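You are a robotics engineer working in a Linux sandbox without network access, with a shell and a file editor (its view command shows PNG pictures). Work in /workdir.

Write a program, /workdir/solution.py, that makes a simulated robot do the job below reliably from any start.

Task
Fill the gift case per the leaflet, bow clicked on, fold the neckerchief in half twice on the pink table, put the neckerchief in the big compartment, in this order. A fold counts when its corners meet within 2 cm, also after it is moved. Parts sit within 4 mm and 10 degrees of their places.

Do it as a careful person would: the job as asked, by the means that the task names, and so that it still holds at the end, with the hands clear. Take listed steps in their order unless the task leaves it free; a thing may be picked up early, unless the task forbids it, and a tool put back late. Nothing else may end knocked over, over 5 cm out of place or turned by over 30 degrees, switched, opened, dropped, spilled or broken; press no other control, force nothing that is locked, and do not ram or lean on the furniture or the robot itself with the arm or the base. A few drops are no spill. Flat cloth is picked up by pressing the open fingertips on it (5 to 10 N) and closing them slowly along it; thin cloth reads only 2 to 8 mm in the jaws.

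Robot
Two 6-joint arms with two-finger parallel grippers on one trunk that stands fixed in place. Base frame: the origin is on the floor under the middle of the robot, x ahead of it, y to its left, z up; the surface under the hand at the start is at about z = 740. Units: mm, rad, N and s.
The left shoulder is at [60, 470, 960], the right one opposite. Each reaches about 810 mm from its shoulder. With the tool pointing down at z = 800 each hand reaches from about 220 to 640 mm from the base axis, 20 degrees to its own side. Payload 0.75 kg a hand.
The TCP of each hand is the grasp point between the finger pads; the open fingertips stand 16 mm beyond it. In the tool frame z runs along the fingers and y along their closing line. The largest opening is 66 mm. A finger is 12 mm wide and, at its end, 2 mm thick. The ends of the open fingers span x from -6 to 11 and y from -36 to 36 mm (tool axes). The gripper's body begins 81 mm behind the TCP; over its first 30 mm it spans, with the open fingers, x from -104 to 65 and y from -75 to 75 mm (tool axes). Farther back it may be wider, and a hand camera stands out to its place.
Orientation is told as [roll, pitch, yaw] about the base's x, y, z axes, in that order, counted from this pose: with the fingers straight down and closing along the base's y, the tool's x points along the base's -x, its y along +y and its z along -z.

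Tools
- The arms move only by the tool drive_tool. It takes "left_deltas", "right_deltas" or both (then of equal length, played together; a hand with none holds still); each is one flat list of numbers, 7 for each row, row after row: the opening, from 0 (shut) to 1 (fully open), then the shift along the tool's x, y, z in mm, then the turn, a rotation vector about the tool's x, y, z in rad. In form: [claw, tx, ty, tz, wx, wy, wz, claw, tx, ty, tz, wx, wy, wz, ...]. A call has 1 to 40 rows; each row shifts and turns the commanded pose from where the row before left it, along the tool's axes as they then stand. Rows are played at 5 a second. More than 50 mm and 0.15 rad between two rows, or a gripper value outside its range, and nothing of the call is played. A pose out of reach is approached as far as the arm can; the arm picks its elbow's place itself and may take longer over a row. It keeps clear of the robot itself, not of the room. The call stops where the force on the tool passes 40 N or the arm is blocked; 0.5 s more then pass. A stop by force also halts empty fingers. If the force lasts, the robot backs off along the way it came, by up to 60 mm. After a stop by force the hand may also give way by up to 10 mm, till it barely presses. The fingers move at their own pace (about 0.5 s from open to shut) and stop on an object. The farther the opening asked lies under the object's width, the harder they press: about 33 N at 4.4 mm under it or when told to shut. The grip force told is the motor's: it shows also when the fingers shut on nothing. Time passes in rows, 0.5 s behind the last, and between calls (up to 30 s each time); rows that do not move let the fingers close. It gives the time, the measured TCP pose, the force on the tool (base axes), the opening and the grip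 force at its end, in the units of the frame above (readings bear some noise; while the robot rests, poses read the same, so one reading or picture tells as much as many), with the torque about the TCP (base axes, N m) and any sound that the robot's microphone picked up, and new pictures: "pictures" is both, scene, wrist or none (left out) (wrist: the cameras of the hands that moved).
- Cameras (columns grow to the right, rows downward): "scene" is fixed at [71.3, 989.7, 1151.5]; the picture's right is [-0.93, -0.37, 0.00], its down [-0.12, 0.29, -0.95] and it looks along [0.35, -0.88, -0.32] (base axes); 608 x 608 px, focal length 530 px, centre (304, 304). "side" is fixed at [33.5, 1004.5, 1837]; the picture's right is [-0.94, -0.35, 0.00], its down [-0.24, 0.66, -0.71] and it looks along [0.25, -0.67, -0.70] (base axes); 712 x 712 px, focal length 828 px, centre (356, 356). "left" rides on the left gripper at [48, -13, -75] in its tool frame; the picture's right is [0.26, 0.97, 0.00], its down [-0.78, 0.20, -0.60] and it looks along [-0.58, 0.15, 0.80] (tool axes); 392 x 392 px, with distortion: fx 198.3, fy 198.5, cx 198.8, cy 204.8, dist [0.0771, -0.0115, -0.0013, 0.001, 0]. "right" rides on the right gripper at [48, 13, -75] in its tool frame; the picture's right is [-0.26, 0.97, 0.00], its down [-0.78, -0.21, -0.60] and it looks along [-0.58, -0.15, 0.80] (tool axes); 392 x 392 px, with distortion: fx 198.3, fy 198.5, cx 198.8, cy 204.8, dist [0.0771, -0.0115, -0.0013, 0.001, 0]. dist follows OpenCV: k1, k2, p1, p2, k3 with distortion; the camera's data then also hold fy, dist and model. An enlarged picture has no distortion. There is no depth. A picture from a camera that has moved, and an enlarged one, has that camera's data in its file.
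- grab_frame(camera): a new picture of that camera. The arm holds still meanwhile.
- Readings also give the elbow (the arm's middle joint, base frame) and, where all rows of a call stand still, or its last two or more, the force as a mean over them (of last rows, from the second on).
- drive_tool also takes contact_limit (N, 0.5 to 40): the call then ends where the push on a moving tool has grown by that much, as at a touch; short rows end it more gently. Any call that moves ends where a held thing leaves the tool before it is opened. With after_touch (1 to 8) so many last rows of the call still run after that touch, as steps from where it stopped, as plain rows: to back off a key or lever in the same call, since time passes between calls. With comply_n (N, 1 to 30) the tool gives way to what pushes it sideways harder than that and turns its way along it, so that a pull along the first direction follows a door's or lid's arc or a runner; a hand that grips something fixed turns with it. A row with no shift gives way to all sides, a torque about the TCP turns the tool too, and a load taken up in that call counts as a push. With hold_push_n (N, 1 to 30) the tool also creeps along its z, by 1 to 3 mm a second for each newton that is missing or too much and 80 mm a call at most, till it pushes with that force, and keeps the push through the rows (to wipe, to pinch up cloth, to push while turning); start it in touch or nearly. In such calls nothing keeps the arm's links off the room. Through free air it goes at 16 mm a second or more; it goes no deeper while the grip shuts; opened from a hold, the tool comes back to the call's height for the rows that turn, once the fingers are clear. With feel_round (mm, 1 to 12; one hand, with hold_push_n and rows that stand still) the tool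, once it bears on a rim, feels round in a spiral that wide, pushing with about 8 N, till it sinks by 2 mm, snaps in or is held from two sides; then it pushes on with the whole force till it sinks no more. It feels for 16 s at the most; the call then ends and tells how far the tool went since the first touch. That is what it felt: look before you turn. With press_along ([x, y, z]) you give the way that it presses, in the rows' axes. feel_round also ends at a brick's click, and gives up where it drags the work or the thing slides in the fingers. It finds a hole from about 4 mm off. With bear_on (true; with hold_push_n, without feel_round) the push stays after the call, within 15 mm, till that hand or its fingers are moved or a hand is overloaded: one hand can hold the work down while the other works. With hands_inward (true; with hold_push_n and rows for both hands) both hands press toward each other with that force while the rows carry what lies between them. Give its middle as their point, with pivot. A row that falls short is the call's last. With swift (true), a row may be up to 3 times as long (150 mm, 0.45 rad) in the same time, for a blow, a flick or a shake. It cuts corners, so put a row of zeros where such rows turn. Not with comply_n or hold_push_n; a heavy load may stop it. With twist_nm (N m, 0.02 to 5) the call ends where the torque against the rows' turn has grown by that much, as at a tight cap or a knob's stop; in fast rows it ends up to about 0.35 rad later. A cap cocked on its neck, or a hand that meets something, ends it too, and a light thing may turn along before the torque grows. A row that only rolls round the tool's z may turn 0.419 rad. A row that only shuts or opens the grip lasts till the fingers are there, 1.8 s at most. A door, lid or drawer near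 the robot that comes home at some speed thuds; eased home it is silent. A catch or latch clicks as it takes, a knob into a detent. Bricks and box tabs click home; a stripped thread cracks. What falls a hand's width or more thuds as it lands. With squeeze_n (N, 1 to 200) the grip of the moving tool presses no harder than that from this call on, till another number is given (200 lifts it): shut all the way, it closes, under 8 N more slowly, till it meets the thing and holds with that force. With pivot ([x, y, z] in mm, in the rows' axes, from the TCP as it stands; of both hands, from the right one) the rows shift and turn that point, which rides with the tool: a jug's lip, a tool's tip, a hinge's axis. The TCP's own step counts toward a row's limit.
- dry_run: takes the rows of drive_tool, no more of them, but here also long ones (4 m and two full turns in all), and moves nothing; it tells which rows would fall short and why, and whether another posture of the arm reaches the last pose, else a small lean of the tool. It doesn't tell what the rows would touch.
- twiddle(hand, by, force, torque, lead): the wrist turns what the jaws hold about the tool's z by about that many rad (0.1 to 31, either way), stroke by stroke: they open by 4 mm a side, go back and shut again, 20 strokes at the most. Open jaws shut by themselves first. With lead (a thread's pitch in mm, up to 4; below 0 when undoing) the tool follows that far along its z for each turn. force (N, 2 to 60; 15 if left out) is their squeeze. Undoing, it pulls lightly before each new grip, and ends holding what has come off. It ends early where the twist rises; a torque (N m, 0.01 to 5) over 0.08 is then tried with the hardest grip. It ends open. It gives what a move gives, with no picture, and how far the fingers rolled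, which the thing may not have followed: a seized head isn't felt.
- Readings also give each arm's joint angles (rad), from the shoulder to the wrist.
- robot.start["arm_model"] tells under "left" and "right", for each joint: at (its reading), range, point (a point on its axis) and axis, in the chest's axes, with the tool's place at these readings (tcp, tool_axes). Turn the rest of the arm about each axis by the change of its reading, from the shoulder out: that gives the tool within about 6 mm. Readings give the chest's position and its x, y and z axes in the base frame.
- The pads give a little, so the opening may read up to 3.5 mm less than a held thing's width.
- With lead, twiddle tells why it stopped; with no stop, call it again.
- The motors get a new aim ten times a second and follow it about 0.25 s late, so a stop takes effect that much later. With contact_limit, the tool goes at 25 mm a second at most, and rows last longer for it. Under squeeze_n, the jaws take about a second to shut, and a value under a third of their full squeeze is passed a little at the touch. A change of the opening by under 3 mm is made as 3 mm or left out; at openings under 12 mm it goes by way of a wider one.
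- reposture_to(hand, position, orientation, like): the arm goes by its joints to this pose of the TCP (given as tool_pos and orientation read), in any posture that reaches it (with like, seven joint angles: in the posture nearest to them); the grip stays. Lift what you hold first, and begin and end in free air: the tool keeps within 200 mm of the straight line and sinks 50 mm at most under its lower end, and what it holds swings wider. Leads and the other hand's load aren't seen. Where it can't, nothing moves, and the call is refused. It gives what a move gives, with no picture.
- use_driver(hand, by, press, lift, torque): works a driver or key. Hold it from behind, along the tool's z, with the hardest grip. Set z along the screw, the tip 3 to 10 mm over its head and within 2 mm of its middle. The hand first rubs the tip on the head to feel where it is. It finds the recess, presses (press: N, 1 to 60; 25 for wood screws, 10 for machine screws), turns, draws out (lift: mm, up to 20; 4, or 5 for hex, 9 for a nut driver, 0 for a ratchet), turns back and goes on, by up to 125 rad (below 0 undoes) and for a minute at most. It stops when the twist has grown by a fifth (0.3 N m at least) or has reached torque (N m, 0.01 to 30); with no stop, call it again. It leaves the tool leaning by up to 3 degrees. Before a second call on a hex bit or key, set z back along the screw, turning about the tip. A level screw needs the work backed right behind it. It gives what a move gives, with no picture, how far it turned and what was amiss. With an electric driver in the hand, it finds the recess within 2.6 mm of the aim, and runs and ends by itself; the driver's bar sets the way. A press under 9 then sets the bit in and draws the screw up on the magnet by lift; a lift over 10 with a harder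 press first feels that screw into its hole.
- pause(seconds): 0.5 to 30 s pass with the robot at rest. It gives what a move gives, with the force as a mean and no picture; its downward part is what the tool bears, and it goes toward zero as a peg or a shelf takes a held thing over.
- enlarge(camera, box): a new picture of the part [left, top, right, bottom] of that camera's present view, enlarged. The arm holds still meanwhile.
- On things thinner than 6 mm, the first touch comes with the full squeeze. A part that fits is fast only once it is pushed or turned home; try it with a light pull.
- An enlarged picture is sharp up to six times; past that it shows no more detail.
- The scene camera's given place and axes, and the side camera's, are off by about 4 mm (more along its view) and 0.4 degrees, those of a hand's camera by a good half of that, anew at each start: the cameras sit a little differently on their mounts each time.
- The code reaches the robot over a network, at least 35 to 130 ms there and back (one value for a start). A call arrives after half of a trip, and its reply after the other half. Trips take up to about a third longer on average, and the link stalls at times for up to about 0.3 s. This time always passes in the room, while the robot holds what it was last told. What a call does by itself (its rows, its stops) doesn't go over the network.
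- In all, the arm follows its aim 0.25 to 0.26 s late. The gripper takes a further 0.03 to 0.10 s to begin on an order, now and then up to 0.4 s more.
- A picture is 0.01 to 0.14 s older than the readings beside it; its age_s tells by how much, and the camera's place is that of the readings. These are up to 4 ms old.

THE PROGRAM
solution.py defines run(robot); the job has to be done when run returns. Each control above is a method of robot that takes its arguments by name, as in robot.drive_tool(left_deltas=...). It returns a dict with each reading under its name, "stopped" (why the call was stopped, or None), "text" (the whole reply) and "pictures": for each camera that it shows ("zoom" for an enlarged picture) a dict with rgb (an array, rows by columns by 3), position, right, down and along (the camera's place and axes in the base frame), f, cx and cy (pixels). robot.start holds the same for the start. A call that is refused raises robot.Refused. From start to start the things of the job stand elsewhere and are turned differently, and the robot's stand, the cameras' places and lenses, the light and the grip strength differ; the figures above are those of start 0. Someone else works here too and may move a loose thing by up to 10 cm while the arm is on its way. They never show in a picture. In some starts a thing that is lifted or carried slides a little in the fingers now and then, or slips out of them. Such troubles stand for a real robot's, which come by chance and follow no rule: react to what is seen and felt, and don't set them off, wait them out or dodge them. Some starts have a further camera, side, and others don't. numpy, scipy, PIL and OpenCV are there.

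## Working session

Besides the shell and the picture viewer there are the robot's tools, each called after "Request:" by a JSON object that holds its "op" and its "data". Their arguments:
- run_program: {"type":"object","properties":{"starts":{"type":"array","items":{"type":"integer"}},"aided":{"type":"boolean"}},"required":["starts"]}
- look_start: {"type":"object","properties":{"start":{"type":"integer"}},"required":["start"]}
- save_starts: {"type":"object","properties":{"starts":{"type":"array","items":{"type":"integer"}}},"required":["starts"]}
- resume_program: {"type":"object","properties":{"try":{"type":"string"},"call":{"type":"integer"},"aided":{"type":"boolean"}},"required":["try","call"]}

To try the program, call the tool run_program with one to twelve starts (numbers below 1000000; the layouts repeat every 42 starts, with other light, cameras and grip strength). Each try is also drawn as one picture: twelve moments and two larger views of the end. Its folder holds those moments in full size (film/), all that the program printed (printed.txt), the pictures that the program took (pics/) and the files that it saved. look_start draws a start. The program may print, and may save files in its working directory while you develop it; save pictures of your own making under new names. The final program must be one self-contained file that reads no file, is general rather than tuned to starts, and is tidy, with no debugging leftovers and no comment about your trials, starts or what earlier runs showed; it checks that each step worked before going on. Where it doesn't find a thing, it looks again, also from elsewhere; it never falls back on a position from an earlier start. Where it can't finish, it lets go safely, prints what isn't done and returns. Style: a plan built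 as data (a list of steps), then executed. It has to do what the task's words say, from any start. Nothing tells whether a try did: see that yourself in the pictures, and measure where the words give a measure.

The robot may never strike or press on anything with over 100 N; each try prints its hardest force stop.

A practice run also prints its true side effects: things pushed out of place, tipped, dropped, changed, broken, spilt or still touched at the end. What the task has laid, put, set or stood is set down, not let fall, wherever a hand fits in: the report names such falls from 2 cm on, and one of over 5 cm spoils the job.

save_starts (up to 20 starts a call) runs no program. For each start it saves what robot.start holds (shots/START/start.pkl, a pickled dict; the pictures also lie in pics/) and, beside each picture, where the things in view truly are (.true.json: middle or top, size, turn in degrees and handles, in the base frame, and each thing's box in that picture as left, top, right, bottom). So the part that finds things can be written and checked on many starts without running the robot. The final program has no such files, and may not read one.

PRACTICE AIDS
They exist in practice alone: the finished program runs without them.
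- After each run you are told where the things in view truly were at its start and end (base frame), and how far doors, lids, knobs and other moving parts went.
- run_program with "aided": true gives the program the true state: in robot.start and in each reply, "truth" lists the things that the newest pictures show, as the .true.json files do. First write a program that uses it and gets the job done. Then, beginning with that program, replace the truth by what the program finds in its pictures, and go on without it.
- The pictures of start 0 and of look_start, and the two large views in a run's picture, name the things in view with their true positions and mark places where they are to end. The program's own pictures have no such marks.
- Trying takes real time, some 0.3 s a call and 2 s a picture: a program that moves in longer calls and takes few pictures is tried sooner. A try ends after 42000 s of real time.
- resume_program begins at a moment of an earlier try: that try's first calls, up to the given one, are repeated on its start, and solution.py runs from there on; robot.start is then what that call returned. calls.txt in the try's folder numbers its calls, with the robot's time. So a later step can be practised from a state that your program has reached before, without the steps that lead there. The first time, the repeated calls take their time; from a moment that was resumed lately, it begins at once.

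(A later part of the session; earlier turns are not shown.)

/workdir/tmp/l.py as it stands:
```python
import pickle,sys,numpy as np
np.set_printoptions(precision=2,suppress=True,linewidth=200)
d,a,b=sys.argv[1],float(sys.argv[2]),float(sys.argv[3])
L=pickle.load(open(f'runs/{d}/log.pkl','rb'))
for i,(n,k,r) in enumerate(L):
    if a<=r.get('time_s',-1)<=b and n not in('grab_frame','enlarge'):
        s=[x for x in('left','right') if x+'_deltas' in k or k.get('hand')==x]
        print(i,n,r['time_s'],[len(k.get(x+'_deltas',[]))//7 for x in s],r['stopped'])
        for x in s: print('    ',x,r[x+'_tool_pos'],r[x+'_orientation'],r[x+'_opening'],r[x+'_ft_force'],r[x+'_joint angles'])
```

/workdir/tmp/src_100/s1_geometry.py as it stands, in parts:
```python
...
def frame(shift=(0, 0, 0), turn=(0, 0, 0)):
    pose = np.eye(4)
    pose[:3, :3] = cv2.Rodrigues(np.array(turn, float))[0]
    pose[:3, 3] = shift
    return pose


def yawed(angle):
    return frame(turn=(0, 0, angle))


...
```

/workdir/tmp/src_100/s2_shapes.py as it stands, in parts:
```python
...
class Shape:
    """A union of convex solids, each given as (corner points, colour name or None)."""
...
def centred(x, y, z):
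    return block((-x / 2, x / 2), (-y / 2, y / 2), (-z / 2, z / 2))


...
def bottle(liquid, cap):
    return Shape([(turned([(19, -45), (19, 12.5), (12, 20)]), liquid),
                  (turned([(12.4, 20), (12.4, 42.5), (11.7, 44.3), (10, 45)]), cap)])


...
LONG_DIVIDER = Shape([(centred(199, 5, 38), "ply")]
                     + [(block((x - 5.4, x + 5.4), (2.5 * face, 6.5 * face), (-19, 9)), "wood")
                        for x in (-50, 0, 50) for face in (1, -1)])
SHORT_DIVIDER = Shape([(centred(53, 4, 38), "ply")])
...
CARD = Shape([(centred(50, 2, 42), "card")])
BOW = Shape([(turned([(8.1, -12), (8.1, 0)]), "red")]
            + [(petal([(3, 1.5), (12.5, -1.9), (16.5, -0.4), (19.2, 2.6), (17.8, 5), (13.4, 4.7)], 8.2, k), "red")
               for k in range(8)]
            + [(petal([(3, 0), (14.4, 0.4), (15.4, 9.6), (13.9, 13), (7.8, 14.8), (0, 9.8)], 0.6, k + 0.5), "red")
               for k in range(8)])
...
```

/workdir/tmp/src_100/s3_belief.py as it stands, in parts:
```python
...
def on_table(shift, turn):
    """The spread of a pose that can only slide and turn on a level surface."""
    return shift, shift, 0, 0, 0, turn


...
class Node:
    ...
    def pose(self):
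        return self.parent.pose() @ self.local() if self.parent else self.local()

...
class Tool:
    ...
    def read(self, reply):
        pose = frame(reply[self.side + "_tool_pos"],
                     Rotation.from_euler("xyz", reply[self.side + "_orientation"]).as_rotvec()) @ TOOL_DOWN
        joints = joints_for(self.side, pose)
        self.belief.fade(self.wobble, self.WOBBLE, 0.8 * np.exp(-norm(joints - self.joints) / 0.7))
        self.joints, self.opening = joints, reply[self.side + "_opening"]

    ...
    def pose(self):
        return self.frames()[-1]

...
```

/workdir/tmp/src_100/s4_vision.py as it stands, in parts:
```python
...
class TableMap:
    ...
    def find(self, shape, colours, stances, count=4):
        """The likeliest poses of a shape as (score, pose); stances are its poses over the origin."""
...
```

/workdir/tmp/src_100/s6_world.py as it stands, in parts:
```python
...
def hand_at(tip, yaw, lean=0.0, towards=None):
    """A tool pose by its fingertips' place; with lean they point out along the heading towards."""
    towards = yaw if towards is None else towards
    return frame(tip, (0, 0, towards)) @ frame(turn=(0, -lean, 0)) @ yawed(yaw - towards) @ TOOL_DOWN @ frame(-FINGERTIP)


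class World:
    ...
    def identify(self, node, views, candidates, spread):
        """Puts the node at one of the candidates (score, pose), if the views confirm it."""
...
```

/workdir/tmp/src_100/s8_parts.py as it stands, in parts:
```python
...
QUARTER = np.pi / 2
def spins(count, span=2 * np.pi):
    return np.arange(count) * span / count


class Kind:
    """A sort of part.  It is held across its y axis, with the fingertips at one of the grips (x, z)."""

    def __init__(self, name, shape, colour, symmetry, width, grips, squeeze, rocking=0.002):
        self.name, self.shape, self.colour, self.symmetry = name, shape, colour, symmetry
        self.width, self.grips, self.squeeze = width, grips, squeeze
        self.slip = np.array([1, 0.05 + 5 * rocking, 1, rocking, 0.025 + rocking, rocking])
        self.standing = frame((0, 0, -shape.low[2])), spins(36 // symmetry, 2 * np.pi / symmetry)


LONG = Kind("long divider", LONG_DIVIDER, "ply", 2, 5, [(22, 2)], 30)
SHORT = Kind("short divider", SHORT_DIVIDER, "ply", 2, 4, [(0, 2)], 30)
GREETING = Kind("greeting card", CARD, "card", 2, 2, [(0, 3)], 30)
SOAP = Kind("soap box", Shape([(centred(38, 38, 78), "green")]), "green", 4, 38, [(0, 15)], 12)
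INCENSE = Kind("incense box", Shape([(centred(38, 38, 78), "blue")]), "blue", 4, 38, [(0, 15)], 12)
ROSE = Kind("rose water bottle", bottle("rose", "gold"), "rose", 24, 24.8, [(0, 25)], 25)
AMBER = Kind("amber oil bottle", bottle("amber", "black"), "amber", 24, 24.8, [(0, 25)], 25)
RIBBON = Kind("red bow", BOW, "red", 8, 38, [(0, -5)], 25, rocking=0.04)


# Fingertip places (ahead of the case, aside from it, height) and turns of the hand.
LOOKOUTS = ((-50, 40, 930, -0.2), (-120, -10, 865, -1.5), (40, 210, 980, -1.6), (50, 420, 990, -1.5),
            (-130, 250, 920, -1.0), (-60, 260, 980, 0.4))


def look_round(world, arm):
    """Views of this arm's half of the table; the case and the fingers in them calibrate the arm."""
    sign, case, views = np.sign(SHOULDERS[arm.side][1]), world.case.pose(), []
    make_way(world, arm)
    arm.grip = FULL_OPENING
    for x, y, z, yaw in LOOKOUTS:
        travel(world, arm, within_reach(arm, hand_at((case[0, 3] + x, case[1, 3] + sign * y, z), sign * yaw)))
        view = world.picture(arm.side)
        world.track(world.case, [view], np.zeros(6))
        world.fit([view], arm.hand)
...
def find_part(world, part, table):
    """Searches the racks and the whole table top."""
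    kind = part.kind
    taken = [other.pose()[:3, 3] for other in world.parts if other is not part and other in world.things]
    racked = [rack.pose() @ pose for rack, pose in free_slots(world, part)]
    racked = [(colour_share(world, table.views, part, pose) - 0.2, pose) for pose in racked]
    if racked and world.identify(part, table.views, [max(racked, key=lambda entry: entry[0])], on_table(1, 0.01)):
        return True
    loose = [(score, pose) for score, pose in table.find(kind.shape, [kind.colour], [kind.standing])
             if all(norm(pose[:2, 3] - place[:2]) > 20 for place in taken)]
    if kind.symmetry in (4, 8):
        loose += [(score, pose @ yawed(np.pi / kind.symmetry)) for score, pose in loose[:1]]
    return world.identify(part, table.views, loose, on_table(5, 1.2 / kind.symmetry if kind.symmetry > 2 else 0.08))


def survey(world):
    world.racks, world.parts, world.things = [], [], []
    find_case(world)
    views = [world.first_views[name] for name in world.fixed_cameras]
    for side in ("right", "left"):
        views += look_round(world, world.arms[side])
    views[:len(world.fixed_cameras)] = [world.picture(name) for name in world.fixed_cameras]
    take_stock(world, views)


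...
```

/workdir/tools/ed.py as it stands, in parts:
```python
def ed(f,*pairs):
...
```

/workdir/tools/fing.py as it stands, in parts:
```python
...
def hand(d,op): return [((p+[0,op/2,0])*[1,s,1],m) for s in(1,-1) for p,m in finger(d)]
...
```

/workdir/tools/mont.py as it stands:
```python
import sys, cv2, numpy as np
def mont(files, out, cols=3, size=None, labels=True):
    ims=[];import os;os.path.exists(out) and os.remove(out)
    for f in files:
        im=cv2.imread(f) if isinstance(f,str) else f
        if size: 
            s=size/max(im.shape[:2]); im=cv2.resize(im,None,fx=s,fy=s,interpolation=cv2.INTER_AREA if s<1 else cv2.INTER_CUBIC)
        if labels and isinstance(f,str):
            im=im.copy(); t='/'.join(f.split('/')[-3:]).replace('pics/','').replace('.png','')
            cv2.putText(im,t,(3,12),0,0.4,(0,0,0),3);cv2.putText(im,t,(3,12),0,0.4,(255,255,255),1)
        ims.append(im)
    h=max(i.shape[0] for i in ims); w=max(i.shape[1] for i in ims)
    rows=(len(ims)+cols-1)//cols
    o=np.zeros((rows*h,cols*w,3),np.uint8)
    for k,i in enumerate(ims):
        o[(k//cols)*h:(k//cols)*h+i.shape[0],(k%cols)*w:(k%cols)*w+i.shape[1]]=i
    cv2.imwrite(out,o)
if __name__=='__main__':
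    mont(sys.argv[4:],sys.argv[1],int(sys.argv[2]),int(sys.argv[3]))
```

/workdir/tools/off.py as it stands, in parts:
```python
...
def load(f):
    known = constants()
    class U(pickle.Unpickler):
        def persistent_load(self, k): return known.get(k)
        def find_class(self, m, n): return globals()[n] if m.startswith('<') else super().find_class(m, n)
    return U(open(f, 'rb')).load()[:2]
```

View /workdir/tmp/m.png

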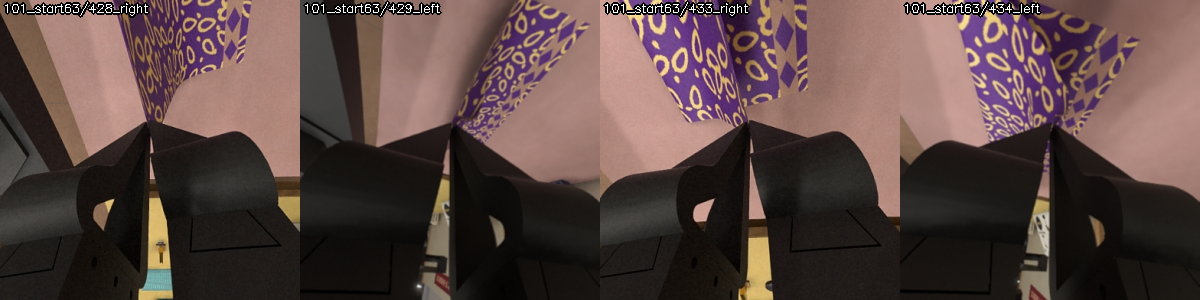

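```bash
cd /workdir && python3 - <<'E'
import pickle
L=pickle.load(open('runs/099_start16/log.pkl','rb'))
for i in (85,91,92,93): print(i,L[i][2]['left_finger_force'],L[i][2]['right_finger_force'],L[i][2]['text'][:330].replace('\n',' | '))
for i,(n,k,r) in enumerate(L):
    for t in r.get('truth') or []:
        if t['name']=='neckerchief' and 84<i<102: print(i,t['own_corners'],t['lies_open'])
E
ls runs/099_start16/film; python3 tools/mont.py tmp/m.png 4 300 $(ls runs/099_start16/film/* | sed -n 7,10p)
```

```text
85 0.3 7.9 time_s: 140.9 | left_tool_pos: [288.1, -127.7, 970.4] | left_orientation: [0.085, -0.478, -1.431] | left_ft_force: [0.6, -0.9, -1.6] | left_torque: [-0.08, -0.03, -0.02] | left_opening: 1.8 | left_finger_force: 0.3 | left_joint angles: [1.199, 0.742, 0.0, 0.806, 0.026, 1.108, -0.218] | left_elbow: [149.8, 240.0, 1141.2] | right_tool_pos: [359.1, 
91 0.1 7.6 time_s: 143.2 | left_tool_pos: [260.9, -128.7, 934.0] | left_orientation: [0.087, -0.485, -1.44] | left_ft_force: [2.8, -8.4, -0.2] | left_torque: [0.09, -0.02, 0.0] | left_opening: 1.9 | left_finger_force: 0.1 | left_joint angles: [1.246, 0.705, 0.0, 0.998, 0.005, 0.946, -0.175] | left_elbow: [137.0, 242.8, 1150.0] | right_tool_pos: [333.3, -425
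92 25.3 7.6 time_s: 145.5 | left_tool_pos: [327.4, -115.4, 892.9] | left_orientation: [0.087, -0.475, -1.44] | left_ft_force: [-2.9, 4.9, 0.6] | left_torque: [0.06, 0.01, 0.01] | left_opening: 0.0 | left_finger_force: 25.3 | left_joint angles: [1.124, 0.801, 0.0, 0.958, 0.075, 0.906, -0.328] | left_elbow: [170.9, 238.0, 1125.9] | right_tool_pos: [396.0, -413
93 25.6 7.4 time_s: 149.0 | left_tool_pos: [326.5, -115.3, 768.5] | left_orientation: [0.089, -0.475, -1.45] | left_ft_force: [-0.3, 2.6, 0.9] | left_torque: [0.1, -0.05, 0.0] | left_opening: 0.0 | left_finger_force: 25.6 | left_joint angles: [1.124, 0.979, 0.0, 1.049, 0.105, 0.639, -0.375] | left_elbow: [182.0, 215.9, 1078.1] | right_tool_pos: [393.1, -415.
85 [[290.0, -109.0, 950.0], [360.0, -432.0, 951.0], [512.0, -403.0, 740.0], [438.0, -71.0, 740.0]] 0.49
86 [[290.0, -109.0, 950.0], [360.0, -432.0, 951.0], [511.0, -403.0, 740.0], [438.0, -71.0, 740.0]] 0.49
87 [[290.0, -109.0, 950.0], [360.0, -432.0, 951.0], [511.0, -403.0, 740.0], [438.0, -71.0, 740.0]] 0.48
88 [[290.0, -109.0, 950.0], [360.0, -432.0, 951.0], [511.0, -403.0, 740.0], [438.0, -71.0, 740.0]] 0.48
89 [[290.0, -109.0, 950.0], [360.0, -432.0, 951.0], [511.0, -403.0, 740.0], [438.0, -71.0, 740.0]] 0.48
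90 [[290.0, -109.0, 950.0], [360.0, -432.0, 951.0], [511.0, -403.0, 740.0], [438.0, -71.0, 740.0]] 0.48
91 [[264.0, -110.0, 913.0], [335.0, -434.0, 914.0], [507.0, -404.0, 740.0], [439.0, -70.0, 740.0]] 0.56
92 [[399.0, -156.0, 751.0], [397.0, -422.0, 877.0], [535.0, -403.0, 740.0], [421.0, -83.0, 740.0]] 0.56
93 [[400.0, -156.0, 750.0], [394.0, -421.0, 752.0], [534.0, -403.0, 740.0], [421.0, -83.0, 740.0]] 0.58
94 [[400.0, -156.0, 750.0], [395.0, -420.0, 753.0], [534.0, -403.0, 740.0], [421.0, -83.0, 740.0]] 0.58
95 [[400.0, -156.0, 750.0], [398.0, -420.0, 758.0], [534.0, -403.0, 740.0], [421.0, -83.0, 740.0]] 0.58
96 [[400.0, -156.0, 750.0], [398.0, -420.0, 758.0], [534.0, -403.0, 740.0], [421.0, -83.0, 740.0]] 0.58
97 [[400.0, -156.0, 750.0], [398.0, -420.0, 758.0], [534.0, -403.0, 740.0], [421.0, -83.0, 740.0]] 0.58
98 [[400.0, -156.0, 750.0], [398.0, -420.0, 758.0], [534.0, -403.0, 740.0], [421.0, -83.0, 740.0]] 0.58
99 [[400.0, -156.0, 750.0], [398.0, -420.0, 758.0], [534.0, -403.0, 740.0], [421.0, -83.0, 740.0]] 0.58
100 [[400.0, -156.0, 750.0], [398.0, -420.0, 758.0], [534.0, -403.0, 740.0], [421.0, -83.0, 740.0]] 0.58
101 [[400.0, -156.0, 750.0], [398.0, -420.0, 758.0], [534.0, -403.0, 740.0], [421.0, -83.0, 740.0]] 0.58
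00_0s.png
01_17s.png
02_31s.png
03_48s.png
04_76s.png
05_94s.png
06_110s.png
07_132s.png
08_161s.png
09_185s.png
10_212s.png
11_225s.png
```

```bash
cd /workdir && python3 - <<'E'
import pickle,glob
for d in sorted(glob.glob('runs/099*')+glob.glob('runs/100*')):
    L=pickle.load(open(d+'/log.pkl','rb'))
    for s in ('left','right'):
        out=[];last=None
        for i,(n,k,r) in enumerate(L):
            if s+'_deltas' in k and k[s+'_deltas'][-7]==0 and r['time_s']>75:
                v=(r[s+'_opening'],round(r[s+'_finger_force']))
                if last is None or abs(v[0]-last[0])>0.15 or abs(v[1]-last[1])>1: out.append('%d:%.1f/%d'%(i,*v))
                last=v
            elif s+'_deltas' in k:
                if last: out.append('|')
                last=None
        print(d[5:],s[0],' '.join(out))
E
```

```text
099_start0 l 72:1.7/14 | 147:1.7/33 | 188:1.8/33 |
099_start0 r 75:1.7/8 | 150:17.6/0 151:1.7/18 | 191:1.8/23 | 265:2.9/4 266:2.7/4 |
099_start1 l 72:0.5/1 73:0.0/0 | 88:1.8/5 | 183:1.8/4 |
099_start1 r 77:1.6/29 | 186:1.8/29 | 262:3.1/4 263:2.9/3 |
099_start11 l 76:0.0/0 | 90:1.8/8 | 167:2.0/5 |
099_start11 r 79:1.6/14 | 170:2.2/6 | 246:2.9/4 |
099_start16 l 74:1.8/0 92:0.0/25 |
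099_start16 r 77:1.8/8 |
099_start27 l 76:1.9/12 | 154:1.9/4 |
099_start27 r 79:1.9/8 | 157:1.9/23 |
099_start29 l 76:1.8/3 77:1.4/2 | 152:1.8/3 |
099_start29 r 79:1.4/33 | 155:1.8/16 | 230:2.5/4 231:2.2/3 |
100_start0 l 73:1.7/16 | 146:2.0/4 |
100_start0 r 73:1.6/33 | 149:1.7/33 | 224:3.2/7 |
100_start1 l 73:1.8/2 | 147:1.8/3 |
100_start1 r 73:1.6/29 | 150:1.8/29 | 225:2.1/29 226:1.8/29 |
100_start11 l 85:1.7/3 | 160:2.0/2 |
100_start11 r 85:1.8/4 | 163:1.8/14 | 238:3.2/4 |
100_start16 l 74:1.6/3 | 146:1.9/7 |
100_start16 r 74:1.8/5 | 149:1.8/13 | 222:2.1/32 |
100_start27 l 72:1.9/22 87:1.9/22 88:1.9/24 93:1.9/22 | 147:1.9/3 |
100_start27 r 72:1.5/23 | 150:1.9/23 | 224:3.7/4 225:3.3/4 |
100_start29 l 86:1.8/1 | 157:1.8/33 |
100_start29 r 86:1.8/12 | 160:1.8/16 | 235:2.2/7 |
```

```bash
cd /workdir && cp solution.py tmp/final_101.py && cp -r src tmp/src_101 && cat > solution.py <<'E'
def run(robot):
    def show(tag, r):
        print(tag, r['time_s'], r['left_opening'], r['left_finger_force'], r['right_opening'], r['right_finger_force'], r['stopped'])
    show('start', robot.start)
    z = [0] * 7
    for tag, rows, o in (('plain', z * 3, {}), ('sq30', z * 3, dict(squeeze_n=30)), ('sq30', z * 10, dict(squeeze_n=30)), ('sq15', z * 10, dict(squeeze_n=15)), ('sq200', z * 5, dict(squeeze_n=200)),
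                         ('0.01', ([0.01] + [0] * 6) * 3, {}), ('plain', z * 3, {}), ('0.035', ([0.035] + [0] * 6) * 2, {}), ('plain', z * 3, {}), ('up', [0, 0, 0, -10, 0, 0, 0] * 3, {})):
        show(tag, robot.drive_tool(left_deltas=rows, right_deltas=rows, **o))
E
sed -n 76,84p runs/100_start29/calls.txt; python3 tmp/l.py 100_start29 125 150 | grep -v '^ '
```

```text
76 127.1 s grab_frame
77 128.5 s drive_tool
78 129.9 s drive_tool
79 131.7 s drive_tool
80 133.3 s drive_tool
81 134.5 s drive_tool
82 135.8 s drive_tool
83 136.8 s drive_tool
84 138.4 s drive_tool
74 drive_tool 126.9 [31] None
77 drive_tool 128.5 [4] None
78 drive_tool 129.9 [4] None
79 drive_tool 131.7 [6] None
80 drive_tool 133.3 [5] None
81 drive_tool 134.5 [3] None
82 drive_tool 135.8 [3] None
83 drive_tool 136.8 [2] None
84 drive_tool 138.4 [5] None
85 drive_tool 140.0 [5] None
86 drive_tool 143.5 [14, 14] None
87 drive_tool 145.5 [7, 7] None
90 drive_tool 147.1 [4, 4] None
92 drive_tool 149.8 [10, 10] None
```

Request:
{"op": "resume_program", "data": {"try": "100_start29", "call": 87, "aided": true}}

```text
start 29: the program ran to its end; ended at 161 s after 10 calls; force stops 0; side effects: none; picture: runs/102_start29/film.png
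truly, at the start (base frame, mm): long divider middle [415.0, 202.0, 765.0], turned 0.0 degrees; short divider middle [285.0, 333.0, 765.0], turned -90.0 degrees; short divider middle [285.0, 297.0, 765.0], turned -90.0 degrees; short divider middle [285.0, 261.0, 765.0], turned -90.0 degrees; greeting card middle [285.0, 369.0, 767.0], turned 0.0 degrees; soap box middle [407.0, 363.0, 779.0], turned 115.0 degrees; rose water bottle middle [611.0, 378.0, 785.0], turned 28.0 degrees; amber oil bottle middle [523.0, 457.0, 785.0], turned -127.0 degrees; incense box middle [437.0, 453.0, 779.0], turned 72.0 degrees; red bow middle [458.0, 249.0, 752.0], turned 161.0 degrees; neckerchief middle [398.0, -297.0, 740.0], its own corners [[257.0, -102.0, 740.0], [203.0, -438.0, 740.0], [539.0, -492.0, 740.0], [593.0, -156.0, 740.0]], 100% lying open; pink table top [580.0, -70.0, 740.0], turned -90.0 degrees; big compartment top [447.0, 45.0, 746.0], turned -90.0 degrees; gift case middle [415.0, 45.0, 765.0], turned -90.0 degrees
truly, at the end (base frame, mm): long divider middle [415.0, 202.0, 765.0], turned 0.0 degrees; short divider middle [285.0, 333.0, 765.0], turned -90.0 degrees; short divider middle [285.0, 297.0, 765.0], turned -90.0 degrees; short divider middle [285.0, 261.0, 765.0], turned -90.0 degrees; greeting card middle [285.0, 369.0, 767.0], turned 0.0 degrees; soap box middle [407.0, 363.0, 779.0], turned 115.0 degrees; rose water bottle middle [611.0, 378.0, 785.0], turned 28.0 degrees; amber oil bottle middle [523.0, 457.0, 785.0], turned -127.0 degrees; incense box middle [437.0, 453.0, 779.0], turned 72.0 degrees; red bow middle [458.0, 249.0, 752.0], turned 161.0 degrees; neckerchief middle [466.0, -281.0, 741.0], its own corners [[291.0, -150.0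, 748.0], [358.0, -471.0, 748.0], [665.0, -413.0, 740.0], [595.0, -81.0, 740.0]], 96% lying open; pink table top [580.0, -70.0, 740.0], turned -90.0 degrees; big compartment top [427.0, 66.0, 746.0], turned -90.0 degrees; gift case middle [395.0, 66.0, 765.0], turned -90.0 degrees
start 145.5 1.8 1.1 1.8 11.9 None
plain 146.7 1.8 1.1 1.8 13.1 None
sq30 147.9 1.8 0.9 1.8 11.9 None
sq30 150.5 1.8 1.1 1.8 12.6 None
sq15 153.1 1.4 16.6 1.8 16.8 None
sq200 154.7 1.4 32.8 1.4 33.3 None
0.01 155.9 1.4 33.1 1.4 33.6 None
plain 157.1 1.4 33.1 1.4 32.9 None
0.035 158.7 2.9 0.1 3.2 0.1 None
plain 159.9 0.0 25.6 0.0 24.9 None
up 161.1 0.0 26.0 0.0 25.7 None
```

```bash
cd /workdir && cat tools/ed.py tools/tsurv.py tools/g.sh tools/o.sh tools/stat.py
```

```text
def ed(f,*pairs):
    import glob
    f=glob.glob(f'src/{f}*')[0];s=open(f).read()
    for a,b in zip(pairs[::2],pairs[1::2]):
        if isinstance(a,tuple):
            assert s.count(a[0])==1,(s.count(a[0]),a[0]);i=s.index(a[0]);j=s.index(a[1],i+1) if a[1] else len(s);s=s[:i]+b+s[j:]
        else:
            assert s.count(a)==1,(s.count(a),a);s=s.replace(a,b)
    open(f,'w').write(s)
# survey offline: python3 tools/tsurv.py [-n] rundirs   (-n: without side camera)
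exec(open('tools/lib.py').read())
DEV['draw']='-d' in sys.argv;_note=note
def note(*a):
    if a[0]!='candidate' or '-v' in sys.argv: _note(*a)
def goto(w,d,i):
    for n,k,r in loadlog(d)[goto.i:i]:
        for s,a in w.arms.items():
            if s+'_deltas' in k or k.get('hand')==s: a.read(r)
    goto.i=i
def offline_survey(d):
    r=R();r.start=reply(d,0)
    if '-n' in sys.argv: r.start['pictures'].pop('side',0)
    w=World(r);find_case(w);goto.i=0;V=[];F=[];DEV['truth']=truth(int(d.split('start')[1]))
    for i,(n,k,x) in enumerate(loadlog(d)):
        if F and n!='grab_frame': break
        if n=='grab_frame' and k['camera'] in w.cameras:
            goto(w,d,i);c=k['camera'];v=w.develop(c,reply(d,i)['pictures'][c])
            if c in w.arms: w.track(w.case,[v],np.zeros(6));w.fit([v],w.arms[c].hand);V.append(v.keep())
            else: F.append(v)
    t=time.time();take_stock(w,F+V);print('%.0fs'%(time.time()-t),(w.belief.mean[:12]*([1e3]*6+[1]*3+[1e3]*3)).round());return w
if __name__=='__main__':
  for d in sys.argv[1:]:
    if d[0]!='-': offline_survey(d)
n=$(ls runs | tail -1 | cut -d_ -f1); for d in runs/${n}_*; do echo "== ${d#runs/}"; grep -E "(REL|END|CASE|SLID)[124] gap|TROUBLE|STOP|FAILED${1:+|$1}" $d/out.txt | cut -d' ' -f2- | sed -E 's/ gap//; s/ xy [0-9]+//; s/\],\[/ /g; s/[][]+/ /g' | tr -s ' ' | cut -c1-90; grep -A30 Traceback $d/out.txt | grep -v "^ *[~^]" | tail -5 | head -3; done
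n=$(ls runs | tail -1 | cut -d_ -f1); for d in runs/${n}_*; do echo == $d; grep -E "$1" $d/out.txt | cut -c1-${2:-400}; grep -A30 Traceback $d/out.txt | grep -v "^ *[~^]" | tail -5 | head -3; done
import re,glob,sys,json,numpy as np,itertools
first=int(sys.argv[1]); last=int(sys.argv[2]) if len(sys.argv)>2 else 999
rows=[]
for d in sorted(glob.glob('runs/*')):
    n=int(d[5:8])
    if n<first or n>last: continue
    try: t=open(d+'/out.txt').read(); s=open(d+'/solution.py').read()
    except: continue
    if 'RESTORED' in t: continue
    m=re.findall(r'PLAN\[14\]\[2\]\[0\].landing = \((-?\d+), (-?\d+)',s) or re.findall(r'Fold\(2, \d+, \{[^}]*\}, \((-?\d+), (-?\d+)',s)
    if not m: continue
    r={'d':d[5:],'land':np.array(m[-1],int)}
    for tag,a,b in re.findall(r'\d+ (\S+) gap \d+ (?:xy \d+ )?(\[\[\S+\]\]) (\[\S+\])',t):
        a=np.array(json.loads(a))
        if len(a)==3: r.setdefault(re.sub(r'[\d_.]','',tag).replace('STROKE','END'),(a,np.array(json.loads(b))))
    if 'REL' in r and abs(r['REL'][0]).max()<60: rows.append(r)
def gap(a,k=3,side=False):
    c=np.r_[a,[[0,0,0]]][:,:k]
    return max(np.linalg.norm(c[i]-c[j]) for i,j in ([(0,1),(1,2),(2,3),(3,0)] if side else itertools.combinations(range(4),2)))
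print(len(rows),[(r['d'][:3],*r['land'].tolist()) for r in rows[::6]])
for tag in ('REL','END','INCASE'):
    R=[r for r in rows if tag in r and (tag=='REL' or 'END' not in r or r['END'][1][0]-r['REL'][1][0]<20)]
    if not R: continue
    A=lambda x,y:np.array([r[tag][0]+np.outer([0,1,1],[*((x,y)-r['land']),0]) for r in R])
    best=min((np.mean([gap(a)**4 for a in A(x,y)]),x,y) for x in range(-45,0) for y in range(-20,5))
    a=A(*best[1:])
    print(tag,len(R),'best landing',best[1:],'mean',a.mean(0).round().tolist(),'sd',a.std(0).round().tolist())
    print('  3D',sorted(int(round(gap(b))) for b in a)); print('  >20: 3D %d xy %d side3D %d'%(sum(gap(b)>20 for b in a),sum(gap(b,2)>20 for b in a),sum(gap(b,3,True)>20 for b in a)))
for r in rows:
    sh=np.outer([0,1,1],[*((-29,-10)-r['land']),0])
    if any(gap(r[t][0]+sh)>18.5 for t in ('END','INCASE') if t in r):
        t=open('runs/'+r['d']+'/out.txt').read()
        print(r['d'],r['land'],re.findall(r'(?:REL1|END1) gap \d+ (?:xy \d+ )?(\S+)',t)[-1:],*[k+str(r[k][0].tolist()).replace(' ','') for k in ('LAND','REL','END','INCASE') if k in r])
```

```bash
cd /workdir && python3 tools/mont.py tmp/m.png 3 392 runs/101_start72/pics/{028_left,033_left,049_zoom}.png
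```

```text
(no output)
```

View /workdir/tmp/m.png

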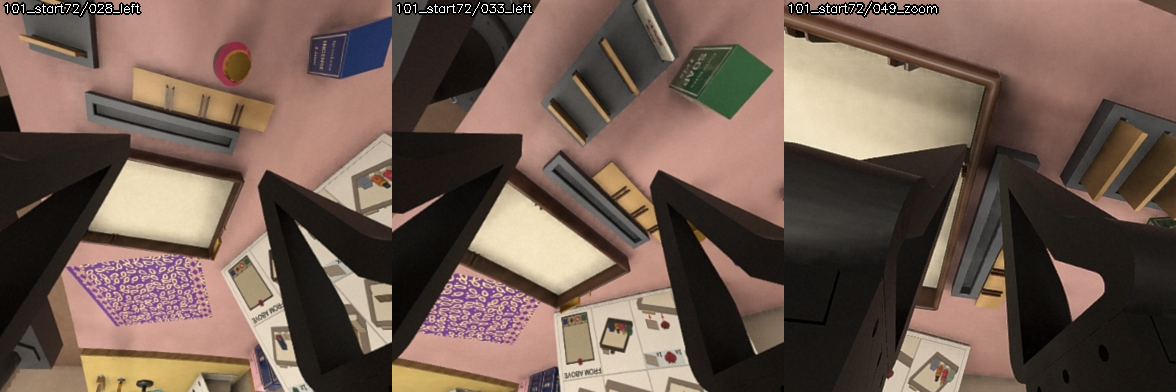

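```bash
cd /workdir && python3 - <<'E'
exec(open('tools/ed.py').read())
ed('s8', ('class Kind:', '# Fingertip places'), '''class Kind:
    """A sort of part.  It is held across its y axis, with the fingertips at the grip (x, z).

    A plate that lies flat is first taken by its edges: (width, turn of the hand, places along its x).
    """

    def __init__(self, name, shape, colour, symmetry, width, grip, squeeze, rocking=0.002, edges=None):
        self.name, self.shape, self.colour, self.symmetry = name, shape, colour, symmetry
        self.width, self.grip, self.squeeze, self.edges = width, grip, squeeze, edges
        self.slip = np.array([1, 0.05 + 5 * rocking, 1, rocking, 0.025 + rocking, rocking])
        self.standing, self.lying = frame((0, 0, -shape.low[2])), frame((0, 0, shape.high[1]), (QUARTER, 0, 0))

    def grasp(self, tilt):
        return hand_at((self.grip[0], 0, self.grip[1]), 0, -tilt)

    def lies_flat(self, pose):
        return bool(self.edges) and abs(pose[2, 1]) > 0.85

    def width_in(self, held):
        """How wide the part is between the fingers, given its pose in the hand."""
        return self.edges[0] if self.lies_flat(held) else self.width


LONG = Kind("long divider", LONG_DIVIDER, "ply", 2, 5, (22, 2), 30, edges=(38, 0, (65, -65, 75, -75, 85, -85)))
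SHORT = Kind("short divider", SHORT_DIVIDER, "ply", 2, 4, (0, 2), 30, edges=(53, QUARTER, (0,)))
GREETING = Kind("greeting card", CARD, "card", 2, 2, (0, 3), 30, edges=(50, QUARTER, (0,)))
SOAP = Kind("soap box", Shape([(centred(38, 38, 78), "green")]), "green", 4, 38, (0, 15), 12)
INCENSE = Kind("incense box", Shape([(centred(38, 38, 78), "blue")]), "blue", 4, 38, (0, 15), 12)
ROSE = Kind("rose water bottle", bottle("rose", "gold"), "rose", 24, 24.8, (0, 25), 25)
AMBER = Kind("amber oil bottle", bottle("amber", "black"), "amber", 24, 24.8, (0, 25), 25)
RIBBON = Kind("red bow", BOW, "red", 8, 38, (0, -5), 25, rocking=0.04)


''',
('    loose = [(score, pose) for score, pose in table.find(kind.shape', 'def survey'), '''    stances = [(kind.standing, spins(36 // kind.symmetry, 2 * np.pi / kind.symmetry))]
    if kind is not RIBBON:
        stances.append((kind.lying, spins(18, np.pi)))
    loose = [(score, pose) for score, pose in table.find(kind.shape, [kind.colour], stances)
             if all(norm(pose[:2, 3] - place[:2]) > 20 for place in taken)]
    upright = [(score, pose) for score, pose in loose if pose[2, 2] > 0.5]
    if kind.symmetry in (4, 8):
        upright += [(score, pose @ yawed(np.pi / kind.symmetry)) for score, pose in upright[:1]]
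    fallen = [(score, pose @ frame(turn=(0, flip, 0))) for score, pose in loose if pose[2, 2] < 0.5 for flip in (0, np.pi)]
    return world.identify(part, table.views, upright + fallen, on_table(5, 0.3 if kind.symmetry == 4 else 0.12))


''')
E
grep -n "standing\|\.grips\|kind.width" src/*.py; cat tools/lib.py | head -40
```

```text
src/s8_parts.py:24:        self.standing, self.lying = frame((0, 0, -shape.low[2])), frame((0, 0, shape.high[1]), (QUARTER, 0, 0))
src/s8_parts.py:108:    stances = [(kind.standing, spins(36 // kind.symmetry, 2 * np.pi / kind.symmetry))]
src/s9_assembly.py:58:        for (x, z), tilt in itertools.product(kind.grips, np.radians(sorted(range(-150, 151, 5), key=abs))):
src/s9_assembly.py:62:                setting = best_turn(room, kind, goal, grasp, kind.width + 8, lift)[0]
src/s9_assembly.py:64:                    taking, pose = best_turn(room, kind, start, grasp, kind.width + 18, 25)
src/s9_assembly.py:105:    arm.grip = kind.width + 18
src/s9_assembly.py:127:    if abs(arm.tool.opening - kind.width + 1) > 4.5 or arm.tool.opening < 0.3:
src/s9_assembly.py:159:    pose = best_turn(Room(world, arm), kind, place.pose(world), inv(part.local()), kind.width + 8, place.height)[1]
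src/s9_assembly.py:215:    withdraw(arm, part.kind.width + 9, around(part, 0)[:, 2].max() + 15)
src/s9_assembly.py:248:        if part and arm.tool.opening < max(0.3, part.kind.width - 6):
src/s9_assembly.py:254:                if best_turn(room, part.kind, place.pose(world), inv(part.local()), part.kind.width + 8, 30)[0] < 3:
import glob,sys,json
sys.path.insert(0,'tools')
from mont import mont
for _f in sorted(glob.glob('src/s*.py'))+['src/dev.py']: exec(compile(open(_f).read(),_f,'exec'))
DEV['dir']='tmp/v'
def truth(s):
    o=[]
    for f in glob.glob(f'shots/{s%42}/pics/*.true.json'):
        for t in json.load(open(f))['things']:
            if not any(u['name']==t['name'] and u.get('centre')==t.get('centre') for u in o): o.append(t)
    return o
class R: pass
SH={'long divider':(LONG_DIVIDER,'ply',0),'short divider':(SHORT_DIVIDER,'ply',90),'greeting card':(CARD,'card',0),'soap box':(Shape([(centred(38,38,78),'green')]),'green',0),'incense box':(Shape([(centred(38,38,78),'blue')]),'blue',0),'rose water bottle':(bottle('rose','gold'),'rose',0),'amber oil bottle':(bottle('amber','black'),'amber',0),'red bow':(BOW,'red',0)}
def trueworld(s):
    r=R();r.start=pickle.load(open(f'shots/{s}/start.pkl','rb'));w=World(r);tr=truth(s);c=[t for t in tr if t['name']=='gift case'][0]['centre']
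    def put(n,sh,T): k=w.add(n,sh);k.put(None,T,[1e-3]*6);w.things.append(k);return k
    case=put('case',CASE,frame((*c[:2],740)));put('lr',LONG_RACK,frame((c[0],c[1]+157,740)));put('sr',SHORT_RACK,frame((c[0]-130,c[1]+270,740)))
    for t in tr:
        if t['name'] in SH: put(t['name'],SH[t['name']][0],frame(t['centre'],(0,0,np.radians(t['yaw']+SH[t['name']][2]))))
        if 'leaflet' in t['name']: put('leaflet',LEAFLET,frame((*t['centre'][:2],740),(0,0,np.radians(t['yaw']+90)))@frame((-96.5,0,0)))
    for n in w.fixed_cameras+['left','right']: w.fit(w.first_views[n],case)
    return w
def loadsurvey(d):
    s=int(d.split('start')[1]);k=pickle.load(open(d+'/survey.pkl','rb'));r=R();r.start=pickle.load(open(f'shots/{s%42}/start.pkl','rb'));w=World(r)
    n=min(len(w.belief.mean),42);w.belief.mean[:n]=k['mean'][:n]
    for a,(q,o) in k['arms'].items(): w.arms[a].tool.joints=q
    w.case=w.add('gift case',CASE);w.case.put(None,k['case'],[0]*6);w.things.append(w.case);V=[]
    for rgb,f,c,dist,T,name in k['views']:
        V.append(View(dict(rgb=rgb.astype(np.float32),f=f[0],fy=f[1],cx=c[0]+.5,cy=c[1]+.5,dist=dist),Frozen(Node(w.belief,None,T,[0]*6,name=name))))
        V[-1].arms=list(zip([x for x,_ in w.arm_shapes()],k['vs'][len(V)-1])) if 'vs' in k else [(fingers(66),T@inv(w.cameras[name].local()))] if name in w.arms else w.arm_shapes()
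        V[-1].rgb=rgb.astype(np.float32);V[-1].tints=tint(V[-1].rgb)
    DEV['truth']=truth(s);return w,V
from PIL import Image
_L={}
def loadlog(d):
    if d not in _L: _L[d]=pickle.load(open(d+'/log.pkl','rb'))
    return _L[d]
def reply(d,i):
    nums=sorted({int(os.path.basename(f).split('_')[0]) for f in glob.glob(d+'/pics/*.png')});j=nums[min(len(nums)-1,sum(1 for e in loadlog(d)[:i] if e[2].get('pictures')))]
    r=dict(loadlog(d)[i][2]);r['pictures']={c:dict(p,rgb=np.array(Image.open(f'{d}/pics/{j:03d}_{c}.png').convert('RGB'))) for c,p in r.get('pictures',{}).items()};return r
```

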